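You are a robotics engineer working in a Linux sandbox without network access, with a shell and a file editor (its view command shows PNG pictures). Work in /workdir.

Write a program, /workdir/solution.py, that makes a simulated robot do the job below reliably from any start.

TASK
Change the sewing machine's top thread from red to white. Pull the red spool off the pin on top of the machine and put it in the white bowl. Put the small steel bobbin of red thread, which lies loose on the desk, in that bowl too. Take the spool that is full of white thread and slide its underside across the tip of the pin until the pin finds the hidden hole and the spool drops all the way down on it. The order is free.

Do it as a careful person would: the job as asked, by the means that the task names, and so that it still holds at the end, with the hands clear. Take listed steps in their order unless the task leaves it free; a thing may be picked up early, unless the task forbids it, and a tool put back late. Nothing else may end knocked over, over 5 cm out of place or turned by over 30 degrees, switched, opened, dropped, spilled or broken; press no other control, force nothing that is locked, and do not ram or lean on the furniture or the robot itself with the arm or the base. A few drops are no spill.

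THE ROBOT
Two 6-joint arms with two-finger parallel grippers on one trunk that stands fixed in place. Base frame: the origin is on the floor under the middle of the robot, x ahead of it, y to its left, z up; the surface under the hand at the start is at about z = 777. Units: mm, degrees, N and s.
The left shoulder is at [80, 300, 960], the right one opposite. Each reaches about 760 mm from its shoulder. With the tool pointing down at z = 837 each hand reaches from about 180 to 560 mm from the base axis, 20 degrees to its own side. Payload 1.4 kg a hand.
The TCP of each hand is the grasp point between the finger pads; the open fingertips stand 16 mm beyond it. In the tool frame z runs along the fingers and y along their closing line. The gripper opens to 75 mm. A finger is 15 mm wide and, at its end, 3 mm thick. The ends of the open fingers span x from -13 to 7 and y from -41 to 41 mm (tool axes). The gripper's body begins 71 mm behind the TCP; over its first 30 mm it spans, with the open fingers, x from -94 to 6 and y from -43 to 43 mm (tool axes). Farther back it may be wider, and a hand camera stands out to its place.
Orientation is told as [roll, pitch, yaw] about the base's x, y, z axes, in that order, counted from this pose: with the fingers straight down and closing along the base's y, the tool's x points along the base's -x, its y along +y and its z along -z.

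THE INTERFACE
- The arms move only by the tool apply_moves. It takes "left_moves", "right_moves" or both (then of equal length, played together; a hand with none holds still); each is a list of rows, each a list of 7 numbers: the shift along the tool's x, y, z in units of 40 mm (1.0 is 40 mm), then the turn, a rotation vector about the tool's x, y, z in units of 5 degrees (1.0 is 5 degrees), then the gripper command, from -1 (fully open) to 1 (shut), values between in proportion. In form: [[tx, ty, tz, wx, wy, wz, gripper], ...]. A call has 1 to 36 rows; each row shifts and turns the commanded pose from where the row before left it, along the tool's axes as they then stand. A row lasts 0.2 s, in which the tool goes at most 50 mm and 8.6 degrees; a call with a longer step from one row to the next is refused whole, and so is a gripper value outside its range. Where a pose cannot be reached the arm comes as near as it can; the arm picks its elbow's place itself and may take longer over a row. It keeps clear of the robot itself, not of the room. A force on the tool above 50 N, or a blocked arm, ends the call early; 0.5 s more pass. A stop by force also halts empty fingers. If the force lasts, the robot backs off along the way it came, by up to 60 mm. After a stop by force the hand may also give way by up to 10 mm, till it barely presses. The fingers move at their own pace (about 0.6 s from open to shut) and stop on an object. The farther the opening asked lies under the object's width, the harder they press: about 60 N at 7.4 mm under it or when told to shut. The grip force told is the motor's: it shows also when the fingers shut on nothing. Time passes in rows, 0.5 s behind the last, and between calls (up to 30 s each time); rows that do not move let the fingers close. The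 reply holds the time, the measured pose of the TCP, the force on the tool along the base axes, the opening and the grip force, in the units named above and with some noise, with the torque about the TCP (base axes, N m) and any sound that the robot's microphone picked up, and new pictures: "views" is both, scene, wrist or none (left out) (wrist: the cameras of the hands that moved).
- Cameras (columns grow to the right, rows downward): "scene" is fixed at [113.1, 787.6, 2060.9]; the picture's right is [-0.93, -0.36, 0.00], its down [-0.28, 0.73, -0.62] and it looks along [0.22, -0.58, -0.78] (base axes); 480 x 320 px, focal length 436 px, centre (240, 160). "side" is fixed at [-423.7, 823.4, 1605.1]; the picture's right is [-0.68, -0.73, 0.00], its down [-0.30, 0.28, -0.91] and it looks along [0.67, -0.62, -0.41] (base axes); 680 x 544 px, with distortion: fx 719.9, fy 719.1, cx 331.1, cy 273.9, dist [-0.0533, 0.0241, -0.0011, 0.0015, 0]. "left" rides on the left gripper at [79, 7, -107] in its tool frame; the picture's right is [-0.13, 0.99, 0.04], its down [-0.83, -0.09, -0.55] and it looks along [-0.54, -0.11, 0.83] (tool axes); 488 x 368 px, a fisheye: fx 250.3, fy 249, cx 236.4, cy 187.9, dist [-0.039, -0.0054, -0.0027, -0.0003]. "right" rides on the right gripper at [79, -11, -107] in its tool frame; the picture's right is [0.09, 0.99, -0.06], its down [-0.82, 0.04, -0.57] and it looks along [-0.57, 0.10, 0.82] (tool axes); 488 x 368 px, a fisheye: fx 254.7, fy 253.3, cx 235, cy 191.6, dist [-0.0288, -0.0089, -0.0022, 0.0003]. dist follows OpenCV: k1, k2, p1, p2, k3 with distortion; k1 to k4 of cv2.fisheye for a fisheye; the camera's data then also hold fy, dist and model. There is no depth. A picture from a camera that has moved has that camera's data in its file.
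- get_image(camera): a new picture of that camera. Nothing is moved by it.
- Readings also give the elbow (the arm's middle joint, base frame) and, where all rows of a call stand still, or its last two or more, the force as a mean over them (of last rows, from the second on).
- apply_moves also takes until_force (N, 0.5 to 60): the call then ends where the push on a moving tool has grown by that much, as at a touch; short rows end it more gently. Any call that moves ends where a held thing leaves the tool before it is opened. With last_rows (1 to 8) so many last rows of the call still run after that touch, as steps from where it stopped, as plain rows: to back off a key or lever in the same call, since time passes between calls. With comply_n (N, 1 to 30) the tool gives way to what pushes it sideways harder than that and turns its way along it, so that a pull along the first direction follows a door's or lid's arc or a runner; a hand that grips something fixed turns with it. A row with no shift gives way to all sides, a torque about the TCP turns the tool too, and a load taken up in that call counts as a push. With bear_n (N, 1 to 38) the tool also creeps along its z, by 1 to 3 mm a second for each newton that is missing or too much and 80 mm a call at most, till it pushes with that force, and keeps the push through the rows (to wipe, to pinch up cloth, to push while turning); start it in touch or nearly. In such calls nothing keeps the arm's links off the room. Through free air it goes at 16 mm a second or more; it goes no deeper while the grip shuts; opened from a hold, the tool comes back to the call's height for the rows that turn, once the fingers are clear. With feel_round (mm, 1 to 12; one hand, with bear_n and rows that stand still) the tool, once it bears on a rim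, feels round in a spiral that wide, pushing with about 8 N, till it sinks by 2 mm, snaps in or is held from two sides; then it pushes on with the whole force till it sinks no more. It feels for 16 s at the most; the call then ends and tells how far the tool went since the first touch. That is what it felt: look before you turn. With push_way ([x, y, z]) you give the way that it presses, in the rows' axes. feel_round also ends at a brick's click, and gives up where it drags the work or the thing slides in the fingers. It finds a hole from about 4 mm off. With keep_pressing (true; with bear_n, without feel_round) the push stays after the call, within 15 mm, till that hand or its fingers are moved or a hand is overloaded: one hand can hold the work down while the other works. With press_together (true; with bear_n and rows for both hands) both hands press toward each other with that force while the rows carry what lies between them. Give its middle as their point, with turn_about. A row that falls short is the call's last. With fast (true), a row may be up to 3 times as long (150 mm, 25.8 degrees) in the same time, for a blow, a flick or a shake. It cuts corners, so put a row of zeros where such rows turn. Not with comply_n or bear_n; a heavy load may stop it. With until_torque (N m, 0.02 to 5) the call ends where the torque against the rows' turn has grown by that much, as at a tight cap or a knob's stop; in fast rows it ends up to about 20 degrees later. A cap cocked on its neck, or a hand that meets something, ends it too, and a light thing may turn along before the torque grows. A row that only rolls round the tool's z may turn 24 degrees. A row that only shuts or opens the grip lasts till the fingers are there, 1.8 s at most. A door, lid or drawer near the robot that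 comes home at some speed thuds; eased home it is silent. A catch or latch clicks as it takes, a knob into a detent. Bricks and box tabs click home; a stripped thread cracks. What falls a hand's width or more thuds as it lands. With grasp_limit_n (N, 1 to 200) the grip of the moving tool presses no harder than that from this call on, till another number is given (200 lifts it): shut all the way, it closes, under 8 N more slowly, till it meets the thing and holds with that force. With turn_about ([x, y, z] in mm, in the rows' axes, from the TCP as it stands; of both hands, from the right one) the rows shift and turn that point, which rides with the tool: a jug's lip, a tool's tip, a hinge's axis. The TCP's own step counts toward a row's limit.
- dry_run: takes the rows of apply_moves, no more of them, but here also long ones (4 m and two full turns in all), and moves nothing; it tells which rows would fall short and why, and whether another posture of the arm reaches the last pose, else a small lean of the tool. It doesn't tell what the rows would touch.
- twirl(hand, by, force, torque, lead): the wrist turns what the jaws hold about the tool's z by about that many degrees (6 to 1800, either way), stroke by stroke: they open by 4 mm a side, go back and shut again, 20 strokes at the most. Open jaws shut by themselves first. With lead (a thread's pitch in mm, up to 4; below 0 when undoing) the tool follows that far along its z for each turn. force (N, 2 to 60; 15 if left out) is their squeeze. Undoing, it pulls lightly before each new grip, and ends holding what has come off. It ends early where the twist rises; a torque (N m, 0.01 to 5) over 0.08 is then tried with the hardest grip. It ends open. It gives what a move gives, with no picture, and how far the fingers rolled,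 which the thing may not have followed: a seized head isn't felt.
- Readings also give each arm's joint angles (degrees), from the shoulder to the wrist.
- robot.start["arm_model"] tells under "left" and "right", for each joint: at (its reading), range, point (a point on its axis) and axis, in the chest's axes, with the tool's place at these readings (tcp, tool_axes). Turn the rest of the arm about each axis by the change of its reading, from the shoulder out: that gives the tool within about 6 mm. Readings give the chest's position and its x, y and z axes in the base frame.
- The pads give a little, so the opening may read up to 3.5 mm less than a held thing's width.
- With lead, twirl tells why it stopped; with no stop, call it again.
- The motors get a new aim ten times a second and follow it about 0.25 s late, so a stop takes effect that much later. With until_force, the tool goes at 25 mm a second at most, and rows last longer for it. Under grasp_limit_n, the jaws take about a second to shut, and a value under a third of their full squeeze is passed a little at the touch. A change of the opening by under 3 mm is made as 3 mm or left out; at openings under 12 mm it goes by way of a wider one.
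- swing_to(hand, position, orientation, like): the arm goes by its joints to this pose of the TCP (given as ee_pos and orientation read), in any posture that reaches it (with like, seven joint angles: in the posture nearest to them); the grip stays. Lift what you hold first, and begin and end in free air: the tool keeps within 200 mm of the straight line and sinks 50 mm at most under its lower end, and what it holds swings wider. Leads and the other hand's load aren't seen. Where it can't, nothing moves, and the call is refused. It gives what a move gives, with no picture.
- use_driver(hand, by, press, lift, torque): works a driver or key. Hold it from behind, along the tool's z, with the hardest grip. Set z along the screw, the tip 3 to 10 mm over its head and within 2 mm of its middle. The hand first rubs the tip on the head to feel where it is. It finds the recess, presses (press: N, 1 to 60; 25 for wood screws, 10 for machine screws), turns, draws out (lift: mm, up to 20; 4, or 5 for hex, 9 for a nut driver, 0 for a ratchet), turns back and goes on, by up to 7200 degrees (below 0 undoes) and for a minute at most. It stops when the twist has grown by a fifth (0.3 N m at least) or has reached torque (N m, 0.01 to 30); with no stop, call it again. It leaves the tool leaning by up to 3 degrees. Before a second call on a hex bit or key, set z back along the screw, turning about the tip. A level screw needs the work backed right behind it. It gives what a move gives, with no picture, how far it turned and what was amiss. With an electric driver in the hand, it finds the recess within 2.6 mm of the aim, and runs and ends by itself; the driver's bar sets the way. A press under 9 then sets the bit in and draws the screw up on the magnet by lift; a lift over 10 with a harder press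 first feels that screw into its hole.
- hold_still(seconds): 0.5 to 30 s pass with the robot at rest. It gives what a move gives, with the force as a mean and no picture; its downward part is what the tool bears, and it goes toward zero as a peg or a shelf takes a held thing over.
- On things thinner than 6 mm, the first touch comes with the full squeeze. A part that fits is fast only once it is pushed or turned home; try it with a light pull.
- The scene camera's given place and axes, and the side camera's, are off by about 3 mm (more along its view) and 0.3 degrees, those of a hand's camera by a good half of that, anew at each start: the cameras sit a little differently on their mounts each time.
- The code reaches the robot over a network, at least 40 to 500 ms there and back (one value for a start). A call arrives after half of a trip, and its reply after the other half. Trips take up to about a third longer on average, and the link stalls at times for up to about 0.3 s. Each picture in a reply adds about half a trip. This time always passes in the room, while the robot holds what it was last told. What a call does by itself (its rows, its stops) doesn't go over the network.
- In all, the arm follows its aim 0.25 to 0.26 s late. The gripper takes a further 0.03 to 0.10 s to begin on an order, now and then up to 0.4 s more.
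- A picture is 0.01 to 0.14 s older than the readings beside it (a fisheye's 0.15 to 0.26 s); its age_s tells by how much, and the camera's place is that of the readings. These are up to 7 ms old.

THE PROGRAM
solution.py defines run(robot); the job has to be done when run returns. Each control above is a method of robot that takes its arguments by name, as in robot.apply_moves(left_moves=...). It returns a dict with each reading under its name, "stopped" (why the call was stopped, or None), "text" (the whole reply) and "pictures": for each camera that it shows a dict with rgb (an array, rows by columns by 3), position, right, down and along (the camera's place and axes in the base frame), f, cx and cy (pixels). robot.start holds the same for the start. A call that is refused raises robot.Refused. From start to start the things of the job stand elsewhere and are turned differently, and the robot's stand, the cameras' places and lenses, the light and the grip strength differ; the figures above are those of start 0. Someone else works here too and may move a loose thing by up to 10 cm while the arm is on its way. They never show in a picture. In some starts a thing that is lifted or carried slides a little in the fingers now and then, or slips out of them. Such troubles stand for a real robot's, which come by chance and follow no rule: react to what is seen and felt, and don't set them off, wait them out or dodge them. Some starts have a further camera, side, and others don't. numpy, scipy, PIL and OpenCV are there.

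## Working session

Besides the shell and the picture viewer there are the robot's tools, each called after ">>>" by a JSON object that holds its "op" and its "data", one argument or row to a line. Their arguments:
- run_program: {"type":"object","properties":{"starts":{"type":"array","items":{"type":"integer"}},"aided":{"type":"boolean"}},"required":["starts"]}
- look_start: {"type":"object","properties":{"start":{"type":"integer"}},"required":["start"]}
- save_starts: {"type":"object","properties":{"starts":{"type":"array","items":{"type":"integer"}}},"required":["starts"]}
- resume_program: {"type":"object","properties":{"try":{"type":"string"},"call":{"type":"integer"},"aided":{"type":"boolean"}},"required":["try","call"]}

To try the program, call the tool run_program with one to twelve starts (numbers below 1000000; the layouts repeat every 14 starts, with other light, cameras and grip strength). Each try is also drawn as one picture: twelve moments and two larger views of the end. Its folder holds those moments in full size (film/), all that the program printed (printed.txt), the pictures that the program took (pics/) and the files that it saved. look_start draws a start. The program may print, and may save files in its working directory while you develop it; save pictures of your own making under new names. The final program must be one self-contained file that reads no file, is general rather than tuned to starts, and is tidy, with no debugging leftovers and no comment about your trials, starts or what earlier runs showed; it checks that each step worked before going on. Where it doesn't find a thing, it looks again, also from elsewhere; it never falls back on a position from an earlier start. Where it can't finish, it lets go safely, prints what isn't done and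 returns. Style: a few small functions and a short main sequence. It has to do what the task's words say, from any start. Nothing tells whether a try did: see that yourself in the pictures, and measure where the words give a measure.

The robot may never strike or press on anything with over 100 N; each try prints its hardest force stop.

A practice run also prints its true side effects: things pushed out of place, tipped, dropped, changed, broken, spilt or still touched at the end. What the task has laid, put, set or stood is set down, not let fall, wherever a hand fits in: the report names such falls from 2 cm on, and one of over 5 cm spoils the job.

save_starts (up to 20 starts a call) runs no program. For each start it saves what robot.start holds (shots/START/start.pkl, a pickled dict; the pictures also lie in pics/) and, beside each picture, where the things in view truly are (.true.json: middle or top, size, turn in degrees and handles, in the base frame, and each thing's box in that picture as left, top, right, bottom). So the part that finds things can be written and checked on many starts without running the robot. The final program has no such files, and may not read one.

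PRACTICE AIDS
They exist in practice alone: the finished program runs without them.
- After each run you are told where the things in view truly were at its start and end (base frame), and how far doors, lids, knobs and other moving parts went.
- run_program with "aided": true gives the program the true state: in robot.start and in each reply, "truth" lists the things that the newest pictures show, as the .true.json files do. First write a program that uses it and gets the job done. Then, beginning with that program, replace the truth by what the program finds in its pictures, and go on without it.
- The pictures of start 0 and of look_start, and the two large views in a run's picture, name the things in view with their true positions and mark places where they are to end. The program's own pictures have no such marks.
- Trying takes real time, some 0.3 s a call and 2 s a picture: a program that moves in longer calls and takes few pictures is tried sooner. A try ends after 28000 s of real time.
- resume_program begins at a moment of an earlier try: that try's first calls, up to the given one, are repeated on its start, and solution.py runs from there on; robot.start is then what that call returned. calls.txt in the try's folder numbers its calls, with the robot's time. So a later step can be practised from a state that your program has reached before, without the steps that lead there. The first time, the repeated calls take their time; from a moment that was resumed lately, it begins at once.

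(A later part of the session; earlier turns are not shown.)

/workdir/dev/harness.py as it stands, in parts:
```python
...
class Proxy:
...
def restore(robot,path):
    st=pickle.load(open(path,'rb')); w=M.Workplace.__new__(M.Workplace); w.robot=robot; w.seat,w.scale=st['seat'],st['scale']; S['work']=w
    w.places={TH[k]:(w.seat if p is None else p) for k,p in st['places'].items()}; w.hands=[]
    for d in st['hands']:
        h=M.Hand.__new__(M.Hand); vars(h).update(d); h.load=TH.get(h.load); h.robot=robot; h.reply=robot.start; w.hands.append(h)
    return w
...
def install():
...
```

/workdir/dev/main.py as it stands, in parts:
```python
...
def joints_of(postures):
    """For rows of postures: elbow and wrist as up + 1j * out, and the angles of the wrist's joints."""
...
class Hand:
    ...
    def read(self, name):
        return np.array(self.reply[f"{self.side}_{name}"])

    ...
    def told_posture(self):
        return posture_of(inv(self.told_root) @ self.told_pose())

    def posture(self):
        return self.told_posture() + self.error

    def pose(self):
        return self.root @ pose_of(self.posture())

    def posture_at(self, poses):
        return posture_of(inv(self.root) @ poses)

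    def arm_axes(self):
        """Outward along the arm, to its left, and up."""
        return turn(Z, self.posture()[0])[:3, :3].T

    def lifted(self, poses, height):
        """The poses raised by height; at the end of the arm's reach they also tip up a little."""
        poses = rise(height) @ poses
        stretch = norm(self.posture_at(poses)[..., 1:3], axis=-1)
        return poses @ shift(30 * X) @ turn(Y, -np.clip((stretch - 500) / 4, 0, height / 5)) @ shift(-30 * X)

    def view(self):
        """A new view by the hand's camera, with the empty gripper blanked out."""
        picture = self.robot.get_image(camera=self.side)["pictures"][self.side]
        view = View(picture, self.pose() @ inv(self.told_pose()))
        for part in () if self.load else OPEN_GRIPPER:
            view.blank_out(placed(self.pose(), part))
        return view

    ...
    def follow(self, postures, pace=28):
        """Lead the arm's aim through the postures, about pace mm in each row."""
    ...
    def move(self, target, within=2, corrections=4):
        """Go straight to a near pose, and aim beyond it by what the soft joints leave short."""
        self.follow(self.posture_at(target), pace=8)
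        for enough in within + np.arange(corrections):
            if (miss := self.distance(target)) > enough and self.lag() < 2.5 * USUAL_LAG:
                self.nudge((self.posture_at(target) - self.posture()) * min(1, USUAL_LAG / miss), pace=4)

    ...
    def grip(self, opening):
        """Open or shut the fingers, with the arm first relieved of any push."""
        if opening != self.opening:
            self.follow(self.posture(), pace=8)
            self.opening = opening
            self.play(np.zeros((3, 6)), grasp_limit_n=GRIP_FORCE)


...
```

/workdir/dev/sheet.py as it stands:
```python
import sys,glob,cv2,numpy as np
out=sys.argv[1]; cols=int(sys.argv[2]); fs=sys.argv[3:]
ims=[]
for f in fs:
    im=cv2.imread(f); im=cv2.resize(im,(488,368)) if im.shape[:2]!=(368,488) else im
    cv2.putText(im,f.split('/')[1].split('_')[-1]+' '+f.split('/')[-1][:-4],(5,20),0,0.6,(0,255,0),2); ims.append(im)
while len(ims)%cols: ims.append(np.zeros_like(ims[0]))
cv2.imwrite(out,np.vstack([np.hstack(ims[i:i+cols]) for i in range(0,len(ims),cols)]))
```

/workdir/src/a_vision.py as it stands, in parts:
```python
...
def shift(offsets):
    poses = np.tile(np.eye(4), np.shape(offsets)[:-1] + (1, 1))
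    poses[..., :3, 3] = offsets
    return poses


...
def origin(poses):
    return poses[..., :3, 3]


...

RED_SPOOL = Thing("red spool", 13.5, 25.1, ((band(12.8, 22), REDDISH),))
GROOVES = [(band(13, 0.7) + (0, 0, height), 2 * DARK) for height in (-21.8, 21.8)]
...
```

```bash
cd /workdir && for r in 024_start41 024_start55 022_start27; do echo $r; awk '/calibrate /{c=1} c; /calibrated/{exit}' runs/$r/log.txt | sed 's/  */ /g; s/red spool//' | tail -8; awk '/pick red/{c=1} /put_on_pin/{exit} c' runs/$r/log.txt | grep -v "desk\|goal" | sed 's/  */ /g' | grep "move.* 11..\.\|fit\|TROUBLE" | cut -c1-120; done
```

```text
024_start41
 36 fit v3  0.63 off [-12.5 22.8 35.1] turn 0.3 dist 389
 38 fit v4  0.64 off [ 3.1 0.7 -0.3] turn 0.3 dist 305
 40 fit v5  0.64 off [2.1 3.8 0.4] turn 0.4 dist 255
 43 fit v6  0.61 off [ 5.4 8.4 -1.4] turn 0.6 dist 380
 46 fit v7  0.64 off [3.1 5.6 0.4] turn 0.2 dist 241
 47 fit v8  0.63 off [ 1.8 5.4 -0.3] turn -0.2 dist 258
 50 fit v9  0.61 off [ 2.1 6.5 -2. ] turn -0.1 dist 366
 50 calibrated right [ 1.5 2.6 -0. ] spool [ 768. -201.1 1134.4] scale 1.068
 182 move r [ 753.7 -193.4 1181.6] tilt 80 hd -5 err [-1.3 0.1 2.6] F [-6.6 -1.7 -2.5] gap 51.4
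 185 move r [ 755.8 -193.6 1150.9] tilt 84 hd -5 err [ 1.1 0.9 -4.8] F [-2. 0. -2.9] gap 51.4
 188 move r [ 758.7 -193.9 1120.1] tilt 90 hd -5 err [-1.1 0.9 -0.3] F [6.1 0.9 3.7] gap 51.4
 197 TROUBLE move injected
 204 fit v26 red spool 0.69 off [-3.1 2.6 -0.8] turn -0.4 dist 313
 214 move r [ 753.7 -193.4 1181.6] tilt 80 hd -5 err [ 0. -0.3 0.5] F [-7.3 -2.2 -3.3] gap 51.8
 219 move r [ 755.8 -193.6 1150.9] tilt 84 hd -5 err [-1.4 0.9 3. ] F [-10.1 -1.8 -5.1] gap 51.8
 222 move r [ 758.7 -193.9 1120.1] tilt 90 hd -5 err [-0. 0.6 1.2] F [0. 0.4 0.3] gap 51.8
 228 move r [ 753.7 -193.4 1181.6] tilt 80 hd -5 err [ 3.2 1.1 -38.6] F [-11.3 -2.5 -5.3] gap 26.6
 228 fit v27 red spool 0.50 off [-4.4 -0.7 8.2] turn -7.1 dist 139
 236 TROUBLE put_in_bowl the right hand does not get where it is sent
024_start55
 36 fit v3  0.65 off [-8.2 6. 33. ] turn 0.5 dist 370
 38 fit v4  0.66 off [3.5 0.7 1.9] turn -0.2 dist 302
 42 fit v5  0.66 off [ 0.5 -1.7 0.6] turn 1.0 dist 245
 44 fit v6  0.66 off [2.6 5.6 0.5] turn 0.4 dist 286
 48 fit v7  0.65 off [1.4 0. 2.4] turn -0.6 dist 156
 53 fit v8  0.66 off [-3.8 5.9 -1. ] turn -0.4 dist 236
 55 fit v9  0.63 off [ 1.6 6.2 -3.3] turn -0.3 dist 365
 55 calibrated right [1.8 3. 0.2] spool [ 758.5 -204.5 1131.2] scale 1.065
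 185 move r [ 761. -189.7 1180.5] tilt 85 hd 10 err [0.2 0.1 1.2] F [-13.7 -2.2 -6. ] gap 52.4
 187 move r [ 763.2 -189.4 1149.7] tilt 89 hd 10 err [ 1.4 -1.8 -1. ] F [-3.4 -0.4 -0.5] gap 52.4
 189 move r [ 766.1 -188.9 1118.5] tilt 85 hd 10 err [ 0.3 -0.6 0.7] F [ 1.4 -0.4 2. ] gap 52.4
 199 TROUBLE move injected
 204 fit v27 red spool 0.73 off [-2.9 2.3 -0.9] turn -1.0 dist 232
 215 move r [ 761. -189.7 1180.5] tilt 85 hd 10 err [1.1 1.4 1. ] F [-15.1 -0.7 -6.2] gap 51.8
 216 move r [ 763.2 -189.4 1149.7] tilt 89 hd 10 err [ 1.6 1.7 -2.9] F [-4. -0.9 -1.3] gap 51.8
 219 move r [ 766.1 -188.9 1118.5] tilt 85 hd 10 err [ 0.3 0. -1.7] F [-2.9 -0.5 -0.2] gap 51.8
 224 move r [ 761. -189.7 1180.5] tilt 85 hd 10 err [ 4.1 1.8 -28.1] F [-3.5 0. -2.2] gap 26.0
 224 fit v28 red spool 0.60 off [-2.7 0.3 2.6] turn -1.3 dist 137
 230 TROUBLE put_in_bowl the right hand does not get where it is sent
022_start27
 34 fit v3  0.65 off [-12.1 24.9 32.2] turn -0.0 dist 389
 36 fit v4  0.66 off [ 4.1 -0.3 -0.4] turn 0.4 dist 303
 40 fit v5  0.65 off [ 2.1 2.6 -0.5] turn 1.2 dist 251
 43 fit v6  0.65 off [3.8 7.6 1.2] turn 0.4 dist 262
 47 fit v7  0.66 off [-2.2 7. -0.1] turn -0.0 dist 162
 50 fit v8  0.65 off [3.4 7.7 0.7] turn -0.0 dist 238
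 52 fit v9  0.65 off [ 2.8 6.2 -1.9] turn -0.6 dist 364
 52 calibrated right [ 3.2 2.3 -0.1] spool [ 750.7 -202.2 1124.5] scale 1.057
 138 move r [ 747.9 -192.5 1186. ] tilt 86 hd -9 err [ 2.6 0.1 -11.7] F [7.6 1.7 2.6] gap 51.8
 138 TROUBLE pick the right hand does not get where it is sent
 148 move r [ 747.9 -192.5 1186. ] tilt 86 hd -9 err [ 0.7 1. -4. ] F [-1.6 -1.7 -2.5] gap 51.8
 150 move r [ 750.1 -192.9 1155.1] tilt 90 hd -9 err [-0.3 0.5 3.5] F [-12.5 -3. -4.4] gap 51.8
 154 move r [ 752.8 -193.3 1124. ] tilt 85 hd -9 err [ 1.7 0.7 -10.9] F [ 0.3 -0.1 -1.4] gap 51.8
 154 TROUBLE pick the right hand does not get where it is sent
 156 move r [ 749.8 -191.9 1175.2] tilt 87 hd -9 err [ 5.1 0.2 -14.1] F [9.1 2. 2.6] gap 51.8
 160 move r [ 747.9 -192.5 1186. ] tilt 86 hd -9 err [ 0. -1.3 3.2] F [5.1 1.3 1.7] gap 51.8
 164 move r [ 750.1 -192.9 1155.1] tilt 90 hd -9 err [-1.8 -0.8 4.4] F [-3. -1. -1.4] gap 51.8
 167 move r [ 752.8 -193.3 1124. ] tilt 85 hd -9 err [-1.4 0.1 5.7] F [0.4 1.2 0.4] gap 51.8
 174 move r [ 747.9 -192.5 1186. ] tilt 86 hd -9 err [ 0.2 -0.5 2.7] F [-3.3 -0.7 -0.7] gap 27.8
 174 fit v20 red spool 0.64 off [ 4.1 -0.2 1.8] turn -7.8 dist 142
```

```bash
cd /workdir && awk '$2>=447 && $2<=456' runs/024_start41/trace.txt | sed 's/  */ /g'; python3 dev/sheet.py dev/s.png 4 runs/024_start41/o_00[3-9].png runs/024_start41/o_085.png
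```

```text
233 447 r 3 aim [ 13.5 443.8 240. 76.9 23.5 -6.6] lag [ 0.1 -0.3 -2.4 -0.2 -0.1 -0.7] tcp [-0.3 0.7 -1.6] F [-15.9 0.2 -5. ]
234 450 r 8 aim [ 11. 446.5 247.6 78. 13. -2.6] lag [-0.4 -0.1 -3.6 -0.2 -0.8 0. ] tcp [ 0.1 -2.7 -2.7] F [-13.7 -0.1 -5.5]
236 451 r 3 aim [ 11.7 433.2 241.7 79.8 13.8 -2.5] lag [ 0.3 -6.4 8.4 -1.2 -1.5 -0.1] tcp [-4.9 8.3 13.6] F [15.9 -1.8 4.2]
237 452 r 2 aim [ 11.9 430.1 245.8 79.2 13.1 -2.5] lag [ 0.5 -7.9 11. -1.8 -2. 0.1] tcp [-6.1 11.6 18.7] F [ 5.3 -1.7 -0.6]
239 454 r 4 aim [ 12.9 430.1 245.8 79.2 13.1 -2.5] lag [ 1.3 -6.8 8.7 -1.7 -2.4 0.3] tcp [-4.1 23. 16. ] F [15.9 -3.1 4.7]
241 456 r 4 aim [ 14. 430.1 245.8 79.2 13.1 -2.5] lag [ 2.1 -6.5 8.6 -1.7 -3.1 0.6] tcp [-3. 34. 16.3] F [-1.2 -4.4 -1.7]
```

View /workdir/dev/s.png

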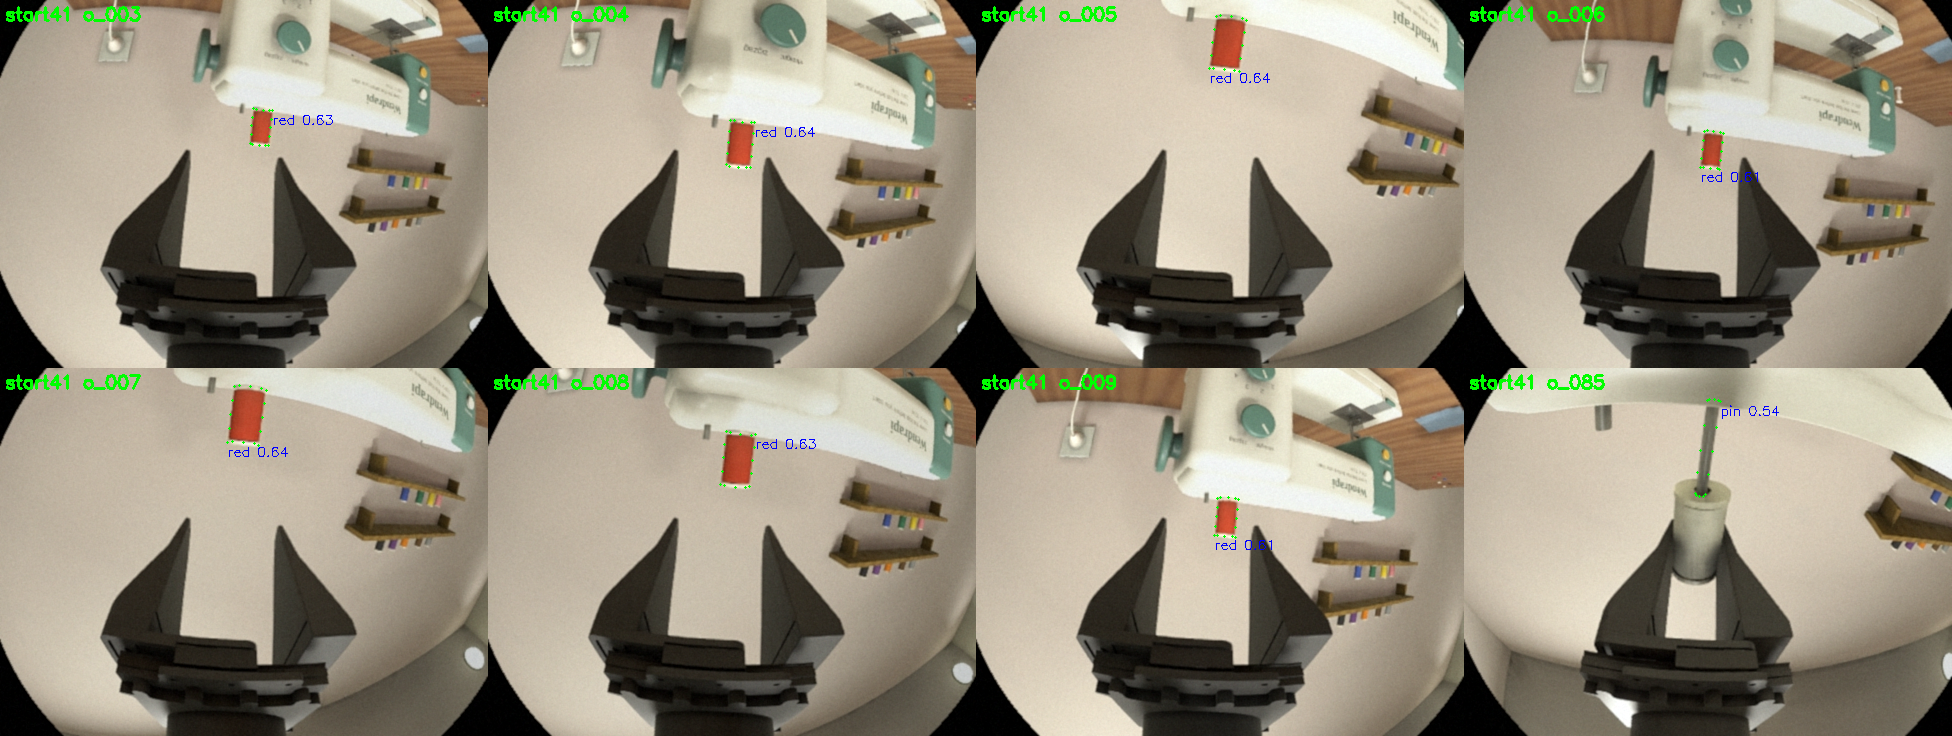

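```bash
cd /workdir; for x in "024_start41 222 237" "024_start55 219 231" "022_start27 167 175"; do set -- $x; echo $1; awk -v a=$2 -v b=$3 '$2>=a && $2<=b' runs/$1/trace.txt | sed 's/  */ /g'; done; echo; for d in runs/02[0-4]*; do awk '/pick red/{c=1} c&&/grip . 0 /{g=1;next} g&&/move/{print FILENAME, $0; g=0} /put_on_pin/{exit}' $d/log.txt; done | grep -v TROUBLE | sed 's/  */ /g; s/runs.//; s/.log.txt//; s/ F .*//' | awk '{s=s " | " $0} NR%2==0{print s; s=""} END{print s}'
```

```text
024_start41
109 222 r 2 aim [ 11.8 457.6 221.8 89.4 14. 0.2] lag [-0.2 2.2 -5.8 0.8 -0.4 -0. ] tcp [ 1.8 -1.8 -8.9] F [0.1 0.4 0.3]
110 223 r 1 aim [ 12. 455.4 227.6 88.7 14.4 0.2] lag [-0.1 0.1 1.4 0. -0.1 0. ] tcp [ 0.1 -0.6 1.4] F [-0.7 0. -1.6]
111 225 r 3 aim [ 12. 455.4 227.6 88.7 14.4 0.2] lag [-0. 0.5 0.6 0.4 -0.2 0.1] tcp [ 0.3 0.1 -1.1] F [6.7 0.1 3.7]
112 228 r 8 aim [ 12.2 446.7 246. 78.5 14.3 -2.9] lag [-0.2 -5.7 11.4 -6.6 -0.7 -0.2] tcp [-4.2 -0.4 38.9] F [-11.6 -0. -5.3]
114 235 r 27 aim [-12.7 467. 179.3 156.7 8.3 24.1] lag [ 0. -1.9 -10.2 6.2 2.3 -0.6] tcp [-27.6 -7. -17.9] F [-14.7 -0.7 -3.6]
115 236 r 1 aim [-12.7 467. 179.3 156.7 8.3 24.1] lag [ 0.1 -1.9 -11.2 6.5 2.4 -0.6] tcp [-28.5 -6.8 -19.3] F [-8.2 -0.4 -1.2]
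024_start55
110 219 r 2 aim [ 7.1 446.7 239. 94. -5.8 -0.6] lag [-0. 1.7 -3. 0.8 0.2 -0.5] tcp [ 1. -1.1 -6.2] F [-2.9 -0.1 -0.2]
111 220 r 1 aim [ 7.1 445. 242.1 93.2 -5.9 -0.1] lag [-0.1 -0.2 -0.1 0. 0. -0. ] tcp [-0.1 -1.2 -0.1] F [-10.2 -0.2 -4.3]
112 222 r 3 aim [ 7.1 445. 242.1 93.2 -5.9 -0.1] lag [-0. -0. 0. 0.1 0.1 -0. ] tcp [-0.1 -0.7 -0.4] F [-0.8 0.7 1.2]
113 224 r 7 aim [ 7. 431.8 264.2 83.3 -5.9 0.1] lag [-0.1 -6.9 8.7 -4.6 0.2 0.1] tcp [-4.8 -1.3 28.2] F [-3.5 0.4 -2.2]
115 230 r 18 aim [-15. 362.4 141.4 129.5 -3.2 0.4] lag [-0.6 -0.1 -5.5 4.6 0.9 -1.7] tcp [-14.5 -9.8 -19. ] F [-0.8 0.1 2.3]
116 230 r 1 aim [-15. 362.4 141.4 129.5 -3.2 0.4] lag [-0.6 -0.2 -5.6 4.6 0.9 -1.7] tcp [-14.5 -9.7 -19.1] F [-0.2 1.1 1.9]
022_start27
83 167 r 2 aim [ 13.2 451.4 227.9 93.7 19.6 2.6] lag [ -0.2 6.8 -13.1 2.1 -0.4 0.4] tcp [ 5.1 -0.7 -21.4] F [0.7 1.1 0.4]
84 168 r 3 aim [ 13.3 444.7 241. 91.6 20. 2.3] lag [-0.3 0. 1.6 -0.1 -0.2 0.1] tcp [ 0.1 -2.7 2.2] F [12.6 0. 2.6]
85 170 r 3 aim [ 13.3 444.7 241. 91.6 20. 2.3] lag [-0.1 0.9 0.8 0.3 -0.1 0.1] tcp [ 0.7 -1. -0.5] F [3.1 0.2 0.1]
86 173 r 8 aim [ 13.8 435.2 259. 82. 20.4 -1.7] lag [-0.2 0.7 -2.8 0. -0.2 0. ] tcp [ 0.7 -2.3 -3. ] F [ 9.3 -1.2 2.9]
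87 174 r 2 aim [ 13.5 435.9 256.2 82. 20.1 -1.7] lag [-0.2 0.7 -3.7 0.5 -0.3 0. ] tcp [ 0.7 -1.8 -5.7] F [-3.4 0.1 -0.7]

 | 020_start4 149 move r [ 550. -561.9 1193.3] tilt 70 hd -27 err [-1.3 0.5 -0.4] | 020_start5 265 move r [ 680.7 -6.8 1106.2] tilt 47 hd 31 err [-0.7 -0.9 -0.1]
 | 020_start6 128 move r [ 604.2 -519.9 1195. ] tilt 80 hd -29 err [-0.8 1.3 2.1] | 020_start7 209 move l [ 597.7 84.7 1074.9] tilt 55 hd -18 err [-0.2 -0.1 1.7]
 | 021_start10 234 move r [ 548.2 2.4 1033.7] tilt 50 hd 40 err [-1.1 0.3 2.1] | 021_start11 206 move r [ 525. -87.5 1067.4] tilt 40 hd 21 err [ 0.8 -0.1 1.6]
 | 021_start5 199 move r [ 552.7 -20.1 1049.8] tilt 50 hd 27 err [-0.3 -2.8 0.5] | 021_start6 156 move r [ 608.2 -511.4 1188.4] tilt 75 hd -25 err [-0. 0.3 0.6]
 | 021_start8 236 move l [ 574.3 14. 1089.4] tilt 52 hd -33 err [0.5 0.4 2.2] | 021_start9 228 move l [ 728.8 302.1 1161.5] tilt 89 hd 8 err [-0.7 0.6 -1.2]
 | 022_start0 206 move r [ 605.7 12.3 1160.5] tilt 78 hd 27 err [-1.3 -0.4 2.3] | 022_start15 206 move r [ 628.4 -13.4 1099. ] tilt 70 hd 25 err [ 0.1 0.1 -1.4]
 | 022_start16 138 move r [ 677.1 -451.5 1205.8] tilt 89 hd -17 err [ 1.6 -1.3 -8.7] | 022_start17 208 move r [ 530.8 -71.8 1051.1] tilt 75 hd 26 err [-0.3 1. 0.3]
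 | 022_start23 227 move l [ 725.9 298.3 1176.8] tilt 87 hd 18 err [ 0.8 0.5 -0.6] | 022_start26 176 move l [ 591.6 562.4 1192.6] tilt 80 hd 30 err [ 0.3 -0. -1.9]
 | 022_start27 174 move r [ 747.9 -192.5 1186. ] tilt 86 hd -9 err [ 0.2 -0.5 2.7] | 023_start28 325 move l [ 603.8 7.5 1162. ] tilt 80 hd 8 err [ 0.3 0.4 -0.1]
 | 023_start32 325 move r [ 549.1 -556.5 1196.3] tilt 69 hd -27 err [1.4 0.1 1.9] | 023_start32 399 move r [ 571.6 -572.7 1199.2] tilt 73 hd -32 err [ 1.7 -1. 3.1]
 | 023_start35 360 move r [ 603.8 72.7 1073.8] tilt 70 hd 30 err [0.6 0.3 2.5] | 023_start41 237 move r [ 754. -193. 1182.] tilt 81 hd -5 err [ 1.3 -0.1 1.5]
 | 024_start32 225 move r [ 544.8 -558.1 1198.8] tilt 74 hd 3 err [-0.2 -0.3 2.5] | 024_start37 420 move l [ 731.7 304.8 1175. ] tilt 89 hd 7 err [-0.4 -1.3 2.5]
 | 024_start41 228 move r [ 753.7 -193.4 1181.6] tilt 80 hd -5 err [ 3.2 1.1 -38.6] | 024_start55 224 move r [ 761. -189.7 1180.5] tilt 85 hd 10 err [ 4.1 1.8 -28.1]
```

```bash
cd /workdir && ls runs/024_start41/state* runs/024_start55/state* && cat > dev/exp_lift.py <<'E'
import sys; sys.path.insert(0,'/workdir/dev')
import numpy as np, harness as H, main as M
def go(robot,state,aim):
    H.install(); w=H.restore(H.Proxy(robot),state); h=w.hands[-1]; h.aim=np.array(aim); h.opening=52; h.load=None
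    base=h.pose(); p0=h.posture(); p1=h.posture_at(h.lifted(base,62))
    for F in (20,50,12,50,20,50,12):
        M.GRIP_FORCE=F; h.grip(0); z0=h.pose()[2,3]
        h.follow(p0+0.72*(p1-p0),pace=8); print(F,h.read('finger_force'),h.read('finger_gap'),'rose %.0f lag %.0f'%(h.pose()[2,3]-z0,h.lag()))
        h.follow(p0+0.15*(p1-p0),pace=8); h.grip(45); h.move(base,within=1.5)
E
cat > solution.py <<'E'
import sys
sys.path.insert(0, '/workdir/dev')
import exp_lift, glob
def run(robot): exp_lift.go(robot, sorted(glob.glob('/workdir/runs/024_start41/state*'))[0], [12.,455.4,227.6,88.7,14.4,0.2])
E
```

```text
runs/024_start41/state_207.pkl
runs/024_start41/state_234.pkl
runs/024_start41/state_262.pkl
runs/024_start41/state_298.pkl
runs/024_start41/state_327.pkl
runs/024_start55/state_215.pkl
```

>>> {"op": "resume_program", "data": {
  "try": "024_start41",
  "call": 110,
  "aided": true
}}

```text
start 41: the program ran to its end; ended at 307 s after 58 calls; force stops 0; side effects: the hand isn't clear of spool red; picture: runs/025_start41/film.png
truly, at the start (base frame, mm): red thread spool middle [762.0, -191.0, 1121.0], turned -7.0 degrees; button bowl middle [604.0, -430.0, 813.0], turned 46.0 degrees; red bobbin middle [552.0, -130.0, 797.0], turned 111.0 degrees; white thread spool middle [625.0, -77.0, 817.0], turned 94.0 degrees; spool pin top [762.0, -191.0, 1094.0], turned -7.0 degrees; soft tape measure middle [513.0, 224.0, 791.0], its own corners [[428.0, -570.0, 791.0], [615.0, 1017.0, 791.0], [598.0, 1019.0, 791.0], [411.0, -568.0, 791.0]], 100% lying open; stitch length dial middle [669.0, -188.0, 934.0], turned to -20.0 degrees (shut -60.0, open 60.0); speed slider middle [657.0, -158.0, 838.0], slid to 0.0 (shut 0.0, open 43.0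); blue test strip middle [677.0, 346.0, 791.0], its own corners [[589.0, 300.0, 791.0], [760.0, 295.0, 791.0], [764.0, 390.0, 791.0], [594.0, 395.0, 791.0]], 100% lying open; stitch pattern dial middle [669.0, -188.0, 1016.0], turned to -35.0 degrees (shut -35.0, open 35.0); hand wheel middle [741.0, -284.0, 1033.0], turned to 0.0 degrees (shut 0.0, open 360.0); bobbin cover middle [713.0, 88.0, 868.0], slid to 0.0 (shut 0.0, open 34.0); start button middle [722.0, 89.0, 972.0], slid to -0.0 (shut 0.0, open 3.0); reverse button middle [722.0, 89.0, 1014.0], slid to -0.0 (shut 0.0, open 3.0); sewing machine middle [767.0, -63.0, 969.0], turned -97.0 degrees
truly, at the end (base frame, mm): red thread spool middle [764.0, -192.0, 1121.0], turned -2.0 degrees; button bowl middle [604.0, -430.0, 813.0], turned 46.0 degrees; red bobbin middle [618.0, -440.0, 808.0], turned 77.0 degrees; white thread spool middle [625.0, -77.0, 817.0], turned 94.0 degrees; spool pin top [762.0, -191.0, 1094.0], turned -7.0 degrees; hand wheel middle [741.0, -284.0, 1033.0], turned to 0.0 degrees (shut 0.0, open 360.0); stitch pattern dial middle [669.0, -188.0, 1016.0], turned to -35.0 degrees (shut -35.0, open 35.0); sewing machine middle [767.0, -63.0, 969.0], turned -97.0 degrees; stitch length dial middle [669.0, -188.0, 934.0], turned to -20.0 degrees (shut -60.0, open 60.0); presser foot lever middle [795.0, -2.0, 975.0], turned to 38.0 degrees (shut 0.0, open 38.0); reverse button middle [722.0, 89.0, 1014.0], slid to -0.0 (shut 0.0, open 3.0); speed slider middle [657.0, -158.0, 838.0], slid to 0.0 (shut 0.0, open 43.0); start button middle [722.0, 89.0, 972.0], slid to -0.0 (shut 0.0, open 3.0); needle bar middle [788.0, 78.0, 938.0], slid to 0.1 (shut 0.0, open 30.0); presser foot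 middle [801.0, 78.0, 903.0], slid to 8.5 (shut 0.0, open 9.0); bobbin cover middle [713.0, 88.0, 868.0], slid to 0.0 (shut 0.0, open 34.0)
truly, parts that move: stitch length dial turns from -60 (shut) to 60 (open) degrees: -20 at the start, -20 to -20 on the way, -20 at the end; speed slider slides from 0 (shut) to 43 (open) mm: 0 at the start, 0 to 0 on the way, 0 at the end; stitch pattern dial turns from -35 (shut) to 35 (open) degrees: -35 at the start, -35 to -35 on the way, -35 at the end; hand wheel turns from 0 (shut) to 360 (open) degrees: 0 at the start, 0 to 0 on the way, 0 at the end; bobbin cover slides from 0 (shut) to 34 (open) mm: 0 at the start, 0 to 0 on the way, 0 at the end; start button slides from 0 (shut) to 3 (open) mm: -0 at the start, -0 to -0 on the way, -0 at the end; reverse button slides from 0 (shut) to 3 (open) mm: -0 at the start, -0 to -0 on the way, -0 at the end; presser foot lever turns from 0 (shut) to 38 (open) degrees: 38 at the start, 38 to 38 on the way, 38 at the end
20 16.4 27.3 rose 17 lag 27
50 45.4 26.9 rose 31 lag 14
12 10.0 26.2 rose 24 lag 19
50 45.8 25.9 rose 25 lag 24
20 16.5 26.2 rose 18 lag 21
50 46.5 26.2 rose 14 lag 30
12 9.5 27.6 rose 36 lag 9
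```

```bash
cd /workdir && cat > dev/jl.py <<'E'
"""jl.py run t0 t1 [minrows]: joint lags (shoulder, elbow, wrist; + = aim lower) from trace.txt"""
import sys,re; sys.path.insert(0,'/workdir/dev')
import numpy as np, main as M
np.set_printoptions(precision=1,suppress=True,linewidth=200)
def J(p):
    e,w,a=M.joints_of(p[None]); s=np.angle(e[0],deg=True); return np.array([s,np.angle(w[0]-e[0],deg=True)-s,a[0,0]])
for l in open(f'/workdir/runs/{sys.argv[1]}/trace.txt'):
    n=[float(x) for x in re.findall(r'-?\d+\.?\d*',l)]
    if float(sys.argv[2])<=n[1]<=float(sys.argv[3]) and n[2]>=int((sys.argv+[0])[4]):
        a,g=np.array(n[3:9]),np.array(n[9:15]); print(int(n[0]),int(n[2]),'r %.0f'%np.hypot(*(a-g)[1:3]),'J',J(a-g),'lag',J(a)-J(a-g),'tcp',n[15:18],'F',n[18:21])
E
python3 dev/jl.py 025_start41 0 999 5; echo; python3 dev/jl.py 024_start41 186 197; python3 dev/jl.py 024_start41 228 228;  python3 dev/jl.py 024_start55 224 224; echo; python3 dev/jl.py 022_start27 134 138
```

```text
3 6 r 509 J [53.8 18.9 -0.9] lag [-1.  -0.3 -2.9] tcp [-3.2, 0.7, 26.8] F [-5.8, -0.6, -1.6]
4 5 r 509 J [53.6 19.4  0.2] lag [ 0.   0.3 -0.1] tcp [0.5, 0.1, -2.2] F [4.0, 0.1, 0.8]
10 6 r 510 J [53.3 18.5 -1.6] lag [-0.5  0.1 -2.2] tcp [-1.0, 0.1, 14.2] F [-6.5, 0.2, -4.1]
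11 5 r 508 J [53.1 20.8 -0.9] lag [ 0.5 -1.1  1. ] tcp [0.8, -0.1, -1.2] F [-0.3, -1.0, 0.4]
19 6 r 510 J [53.7 18.4 -1.5] lag [-0.9  0.2 -2.3] tcp [-2.6, 0.6, 18.9] F [7.1, 0.7, 2.3]
20 5 r 509 J [53.6 19.7 -0.2] lag [0.  0.  0.3] tcp [0.2, 0.2, -1.6] F [7.5, -0.1, 2.7]
27 6 r 509 J [53.6 19.1 -1.4] lag [-0.8 -0.5 -2.4] tcp [-2.8, 0.5, 23.9] F [-11.6, 0.6, -5.4]
28 5 r 509 J [53.4 19.8  0. ] lag [ 0.2 -0.1  0.1] tcp [0.9, 0.4, -1.2] F [11.6, 0.1, 3.7]
35 6 r 510 J [53.7 18.2 -0.7] lag [-0.9  0.4 -3.1] tcp [-2.2, -0.0, 21.4] F [4.0, -0.5, 0.6]
36 5 r 509 J [53.6 19.2 -0.1] lag [-0.   0.5  0.2] tcp [0.6, -0.4, -5.0] F [-1.1, -0.1, 0.0]
44 6 r 509 J [53.5 19.2 -0.1] lag [-0.8 -0.6 -3.7] tcp [-2.1, 1.0, 29.8] F [-14.2, 0.7, -5.8]
45 5 r 509 J [53.6 19.2  0.3] lag [-0.   0.5 -0.3] tcp [0.8, 1.0, -2.7] F [-5.6, 0.4, -1.2]
52 6 r 510 J [53.5 17.7 -1.9] lag [-0.7  0.9 -1.9] tcp [-1.2, 0.3, 9.3] F [-6.6, -0.2, -3.5]
53 5 r 509 J [53.3 18.8 -0.3] lag [0.3 0.9 0.4] tcp [1.9, -0.3, -13.1] F [7.3, 0.5, 2.3]

89 5 r 508 J [52.6 20.9 -0.4] lag [ 1.  -0.5  1.1] tcp [2.5, -1.3, -12.3] F [-7.5, 0.1, -1.0]
90 2 r 507 J [53.1 21.5  0.2] lag [ 1.2 -1.5  1.2] tcp [2.4, -2.0, -7.6] F [6.2, -0.4, 3.7]
91 1 r 507 J [53.1 21.7  0. ] lag [ 0.  -0.2  0.3] tcp [-0.2, -0.4, 0.2] F [2.7, 0.5, 1.5]
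92 3 r 506 J [53.1 22.5 -0.2] lag [ 0.  -1.   0.5] tcp [-0.5, 0.5, 6.3] F [-1.9, 0.3, 0.7]
93 7 r 507 J [52.1 21.3 -4.6] lag [-0.6 -0.8 -2.7] tcp [-2.8, 1.7, 24.9] F [13.1, 0.0, 4.3]
94 2 r 507 J [52.  21.6 -6.4] lag [-0.5 -1.1 -0.9] tcp [-3.1, 1.1, 18.6] F [-1.8, 0.4, -2.1]
95 1 r 509 J [52.  19.7 -6.3] lag [ 0.3 -1.7  0.7] tcp [-0.8, -0.8, 7.4] F [-12.5, 0.2, -5.3]
96 2 r 509 J [52.1 19.6 -6.5] lag [ 0.3 -1.6  0.9] tcp [-0.8, 0.2, 5.9] F [-3.2, 0.4, -1.7]
112 8 r 510 J [53.6 18.5 -0.7] lag [-1.2 -0.5 -4.9] tcp [-4.2, -0.4, 38.9] F [-11.6, -0.0, -5.3]
113 7 r 508 J [49.5 21.   3.6] lag [-2.1  1.7 -4.2] tcp [-4.8, -1.3, 28.2] F [-3.5, 0.4, -2.2]

62 28 r 509 J [49.5 19.6 -1.7] lag [-1.2  2.8 -0.8] tcp [-2.1, -4.8, -5.7] F [-14.1, 0.0, -5.3]
63 1 r 509 J [49.3 19.9 -1.9] lag [-1.   2.6 -0.5] tcp [-1.6, -4.5, -7.0] F [-7.8, 0.1, -3.2]
64 2 r 506 J [49.1 22.4 -1.9] lag [-1.7  2.3 -1. ] tcp [-4.8, -3.2, 5.2] F [7.9, 0.7, 2.7]
65 2 r 506 J [48.8 23.  -2.3] lag [-2.   1.7 -0.9] tcp [-6.6, -3.0, 13.0] F [7.8, -0.2, 2.6]
```

```bash
cd /workdir && cat > dev/exp_lift.py <<'E'
import sys; sys.path.insert(0,'/workdir/dev')
import numpy as np, harness as H, main as M
def J(p):
    e,w,a=M.joints_of(p[None]); s=np.angle(e[0],deg=True); return np.array([s,np.angle(w[0]-e[0],deg=True)-s,a[0,0]])
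def go(robot,state,aim):
    H.install(); w=H.restore(H.Proxy(robot),state); h=w.hands[-1]; h.aim=np.array(aim); h.opening=52; h.load=None
    base=h.pose(); p0=h.posture(); p1=h.posture_at(h.lifted(base,62)); out=h.arm_axes()[0]
    def tell(t): print(t,h.arm_axes()@M.origin(h.pose()-base),'J',J(h.aim)-J(h.told_posture()),(h.arm_axes()@h.read('wrist_torque'))[1].round(2))
    for d in (0,0):
        h.follow(p0+0.72*(p1-p0),pace=8); tell('open'); h.move(base,within=1.5)
    for back,d in ((0,0),(0,-4),(6,0),(6,0),(6,-3),(6,3)):
        b=M.shift(-back*out)@base; h.move(b,within=1.5); q0=h.posture(); h.grip(0)
        h.follow(q0+0.72*(p1-p0)+(0,d,0,0,0,0),pace=8); tell(f'grip {back} {d}')
        if back==d==0: h.view(); robot.get_image(camera='side'); robot.get_image(camera='left')
        h.follow(q0+0.15*(p1-p0),pace=8); h.grip(45)
E
```

```text
(no output)
```

>>> {"op": "resume_program", "data": {
  "try": "024_start41",
  "call": 110,
  "aided": true
}}

```text
start 41: the program ran to its end; ended at 304 s after 59 calls; force stops 0; side effects: the hand isn't clear of spool red; picture: runs/026_start41/film.png
truly, at the start (base frame, mm): red thread spool middle [762.0, -191.0, 1121.0], turned -7.0 degrees; button bowl middle [604.0, -430.0, 813.0], turned 46.0 degrees; red bobbin middle [552.0, -130.0, 797.0], turned 111.0 degrees; white thread spool middle [625.0, -77.0, 817.0], turned 94.0 degrees; spool pin top [762.0, -191.0, 1094.0], turned -7.0 degrees; soft tape measure middle [513.0, 224.0, 791.0], its own corners [[428.0, -570.0, 791.0], [615.0, 1017.0, 791.0], [598.0, 1019.0, 791.0], [411.0, -568.0, 791.0]], 100% lying open; stitch length dial middle [669.0, -188.0, 934.0], turned to -20.0 degrees (shut -60.0, open 60.0); speed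 slider middle [657.0, -158.0, 838.0], slid to 0.0 (shut 0.0, open 43.0); blue test strip middle [677.0, 346.0, 791.0], its own corners [[589.0, 300.0, 791.0], [760.0, 295.0, 791.0], [764.0, 390.0, 791.0], [594.0, 395.0, 791.0]], 100% lying open; stitch pattern dial middle [669.0, -188.0, 1016.0], turned to -35.0 degrees (shut -35.0, open 35.0); hand wheel middle [741.0, -284.0, 1033.0], turned to 0.0 degrees (shut 0.0, open 360.0); bobbin cover middle [713.0, 88.0, 868.0], slid to 0.0 (shut 0.0, open 34.0); start button middle [722.0, 89.0, 972.0], slid to -0.0 (shut 0.0, open 3.0); reverse button middle [722.0, 89.0, 1014.0], slid to -0.0 (shut 0.0, open 3.0); sewing machine middle [767.0, -63.0, 969.0], turned -97.0 degrees
truly, at the end (base frame, mm): red thread spool middle [763.0, -190.0, 1121.0], turned 18.0 degrees; button bowl middle [604.0, -430.0, 813.0], turned 46.0 degrees; red bobbin middle [618.0, -440.0, 808.0], turned 77.0 degrees; white thread spool middle [625.0, -77.0, 817.0], turned 94.0 degrees; spool pin top [762.0, -191.0, 1094.0], turned -7.0 degrees; hand wheel middle [741.0, -284.0, 1033.0], turned to 0.0 degrees (shut 0.0, open 360.0); stitch pattern dial middle [669.0, -188.0, 1016.0], turned to -35.0 degrees (shut -35.0, open 35.0); sewing machine middle [767.0, -63.0, 969.0], turned -97.0 degrees; stitch length dial middle [669.0, -188.0, 934.0], turned to -20.0 degrees (shut -60.0, open 60.0); presser foot lever middle [795.0, -2.0, 975.0], turned to 38.0 degrees (shut 0.0, open 38.0); reverse button middle [722.0, 89.0, 1014.0], slid to -0.0 (shut 0.0, open 3.0); speed slider middle [657.0, -158.0, 838.0], slid to 0.0 (shut 0.0, open 43.0); start button middle [722.0, 89.0, 972.0], slid to -0.0 (shut 0.0, open 3.0); needle bar middle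 [788.0, 78.0, 938.0], slid to 0.1 (shut 0.0, open 30.0); presser foot middle [801.0, 78.0, 903.0], slid to 8.5 (shut 0.0, open 9.0); bobbin cover middle [713.0, 88.0, 868.0], slid to 0.0 (shut 0.0, open 34.0)
truly, parts that move: stitch length dial turns from -60 (shut) to 60 (open) degrees: -20 at the start, -20 to -20 on the way, -20 at the end; speed slider slides from 0 (shut) to 43 (open) mm: 0 at the start, 0 to 0 on the way, 0 at the end; stitch pattern dial turns from -35 (shut) to 35 (open) degrees: -35 at the start, -35 to -35 on the way, -35 at the end; hand wheel turns from 0 (shut) to 360 (open) degrees: 0 at the start, 0 to 0 on the way, 0 at the end; bobbin cover slides from 0 (shut) to 34 (open) mm: 0 at the start, 0 to 0 on the way, 0 at the end; start button slides from 0 (shut) to 3 (open) mm: -0 at the start, -0 to -0 on the way, -0 at the end; reverse button slides from 0 (shut) to 3 (open) mm: -0 at the start, -0 to -0 on the way, -0 at the end; presser foot lever turns from 0 (shut) to 38 (open) degrees: 38 at the start, 38 to 38 on the way, 38 at the end
open [ 1.1  1.4 26.3] J [-0.8 -0.8 -0.4] 0.14
open [-0.7  0.9 35.6] J [-0.4 -0.3 -0.2] 0.15
grip 0 0 [-0.8  0.1 19. ] J [-0.4 -1.4 -2.2] 0.21
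grip 0 -4 [-2.9  0.3 22.3] J [-1.2  0.2 -1.9] 0.2
grip 6 0 [-5.1 -0.3 11.7] J [-1.  -0.9 -2.8] 0.26
grip 6 0 [-5.2  0.1  8. ] J [-1.2 -0.5 -3.5] 0.26
grip 6 -3 [-8.4  0.2 28.5] J [-0.9 -0.1 -1. ] 0.14
grip 6 3 [-6.6 -0.3 37.3] J [ 0.3 -0.3 -1.4] 0.3
```

```bash
cd /workdir && python3 dev/jl.py 024_start41 592 619; python3 dev/jl.py 022_start16 262 271
```

```text
340 24 r 494 J [ 46.5  33.5 -17. ] lag [-0.2  2.1  1.4] tcp [1.1, 0.8, -20.3] F [8.1, -0.3, 4.9]
341 2 r 495 J [ 46.5  33.4 -16.9] lag [0.1 1.8 1.2] tcp [2.2, 0.8, -21.2] F [3.1, 0.3, 2.8]
342 2 r 495 J [ 46.5  33.3 -16.7] lag [0.5 1.4 1.1] tcp [3.5, 1.1, -22.1] F [-13.8, -1.4, -4.2]
343 2 r 495 J [ 46.5  33.3 -16.7] lag [0.9 1.  1.1] tcp [4.5, 1.0, -23.3] F [-9.4, -0.2, -1.0]
344 2 r 495 J [ 46.9  32.9 -16.7] lag [0.9 1.  1.1] tcp [4.8, 1.0, -24.4] F [-11.1, 0.5, -1.9]
345 2 r 496 J [ 47.1  32.6 -16.7] lag [1.1 0.9 1.2] tcp [5.5, 0.8, -25.7] F [-9.5, -0.8, -1.0]
346 2 r 496 J [ 47.5  32.1 -16.8] lag [1.1 1.  1.3] tcp [5.6, 1.0, -27.0] F [-8.8, 0.3, -0.3]
347 2 r 497 J [ 47.8  31.6 -16.8] lag [1.2 1.1 1.4] tcp [5.9, 1.1, -28.5] F [-9.1, -0.0, -1.1]
348 2 r 498 J [ 48.2  30.9 -16.8] lag [1.2 1.3 1.4] tcp [6.0, 1.0, -30.1] F [-7.3, -1.1, 0.6]
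349 2 r 498 J [ 48.5  30.6 -16.9] lag [1.3 1.1 1.5] tcp [6.4, 1.0, -31.0] F [-10.0, -0.0, -0.5]
350 2 r 499 J [ 49.3  29.4 -16.7] lag [1.  1.8 1.4] tcp [5.8, 0.8, -32.7] F [-1.6, -0.0, 0.8]
351 2 r 500 J [ 49.9  29.3 -16.6] lag [0.7 1.4 1.4] tcp [4.4, 1.0, -26.2] F [-5.1, -0.3, 0.7]
352 3 r 498 J [ 49.9  30.8 -17.9] lag [-0.5  1.2 -0.8] tcp [-1.0, 0.6, 0.0] F [-5.2, -1.5, -1.6]
353 4 r 498 J [ 50.   30.6 -17.9] lag [-0.6  1.4 -0.8] tcp [0.1, 18.9, -0.5] F [1.4, -3.0, -0.7]
354 5 r 498 J [ 50.   30.8 -18. ] lag [-0.6  1.1 -0.7] tcp [-2.1, -12.7, 0.4] F [3.8, 2.5, 2.7]
355 4 r 498 J [ 49.9  30.9 -18. ] lag [-0.5  1.1 -0.7] tcp [-0.7, 2.8, 0.0] F [8.1, 0.3, 2.2]
356 7 r 509 J [54.  19.3 -6.4] lag [0.1 1.  3.9] tcp [0.4, -1.3, -26.3] F [-10.1, -0.3, -4.7]
357 4 r 510 J [54.8 17.5 -5.5] lag [-0.8  1.9 -0.8] tcp [-0.8, -0.0, -2.1] F [11.3, -0.2, 3.0]
154 2 r 482 J [33.7 42.  -0.3] lag [1.6 0.1 1.6] tcp [5.0, 0.5, -24.8] F [-4.5, -0.4, -0.4]
155 2 r 482 J [33.8 42.  -0.3] lag [ 1.8 -0.1  1.5] tcp [6.1, 0.8, -25.9] F [-7.3, 0.7, -0.2]
156 2 r 482 J [33.8 41.9 -0.4] lag [ 2.1 -0.2  1.5] tcp [6.9, 1.1, -27.3] F [-1.3, -0.1, 3.1]
157 2 r 482 J [34.  41.8 -0.4] lag [ 2.3 -0.3  1.4] tcp [7.6, 1.2, -28.3] F [-6.0, 0.4, -0.5]
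158 2 r 482 J [34.2 41.7 -0.7] lag [ 2.4 -0.5  1.7] tcp [7.8, 1.1, -29.1] F [-7.0, 0.2, -0.2]
159 2 r 483 J [34.4 41.5 -1. ] lag [ 2.4 -0.5  1.8] tcp [7.9, 0.9, -30.5] F [-5.4, -0.1, 0.8]
160 2 r 483 J [34.8 41.2 -1.4] lag [ 2.3 -0.3  2.2] tcp [7.3, 1.0, -31.8] F [-8.4, -0.7, 0.1]
161 2 r 484 J [36.1 40.9 -1. ] lag [ 1.3 -0.3  1.7] tcp [3.7, 2.2, -18.7] F [-8.0, 0.7, -2.0]
162 2 r 477 J [36.1 45.1 -3. ] lag [-0.7 -0.6 -0.8] tcp [-2.0, 0.3, 16.1] F [8.6, 0.4, 3.2]
163 2 r 477 J [36.  45.1 -3.2] lag [-1.  -0.9 -1. ] tcp [-2.8, 0.4, 22.1] F [1.3, -0.4, -1.3]
```

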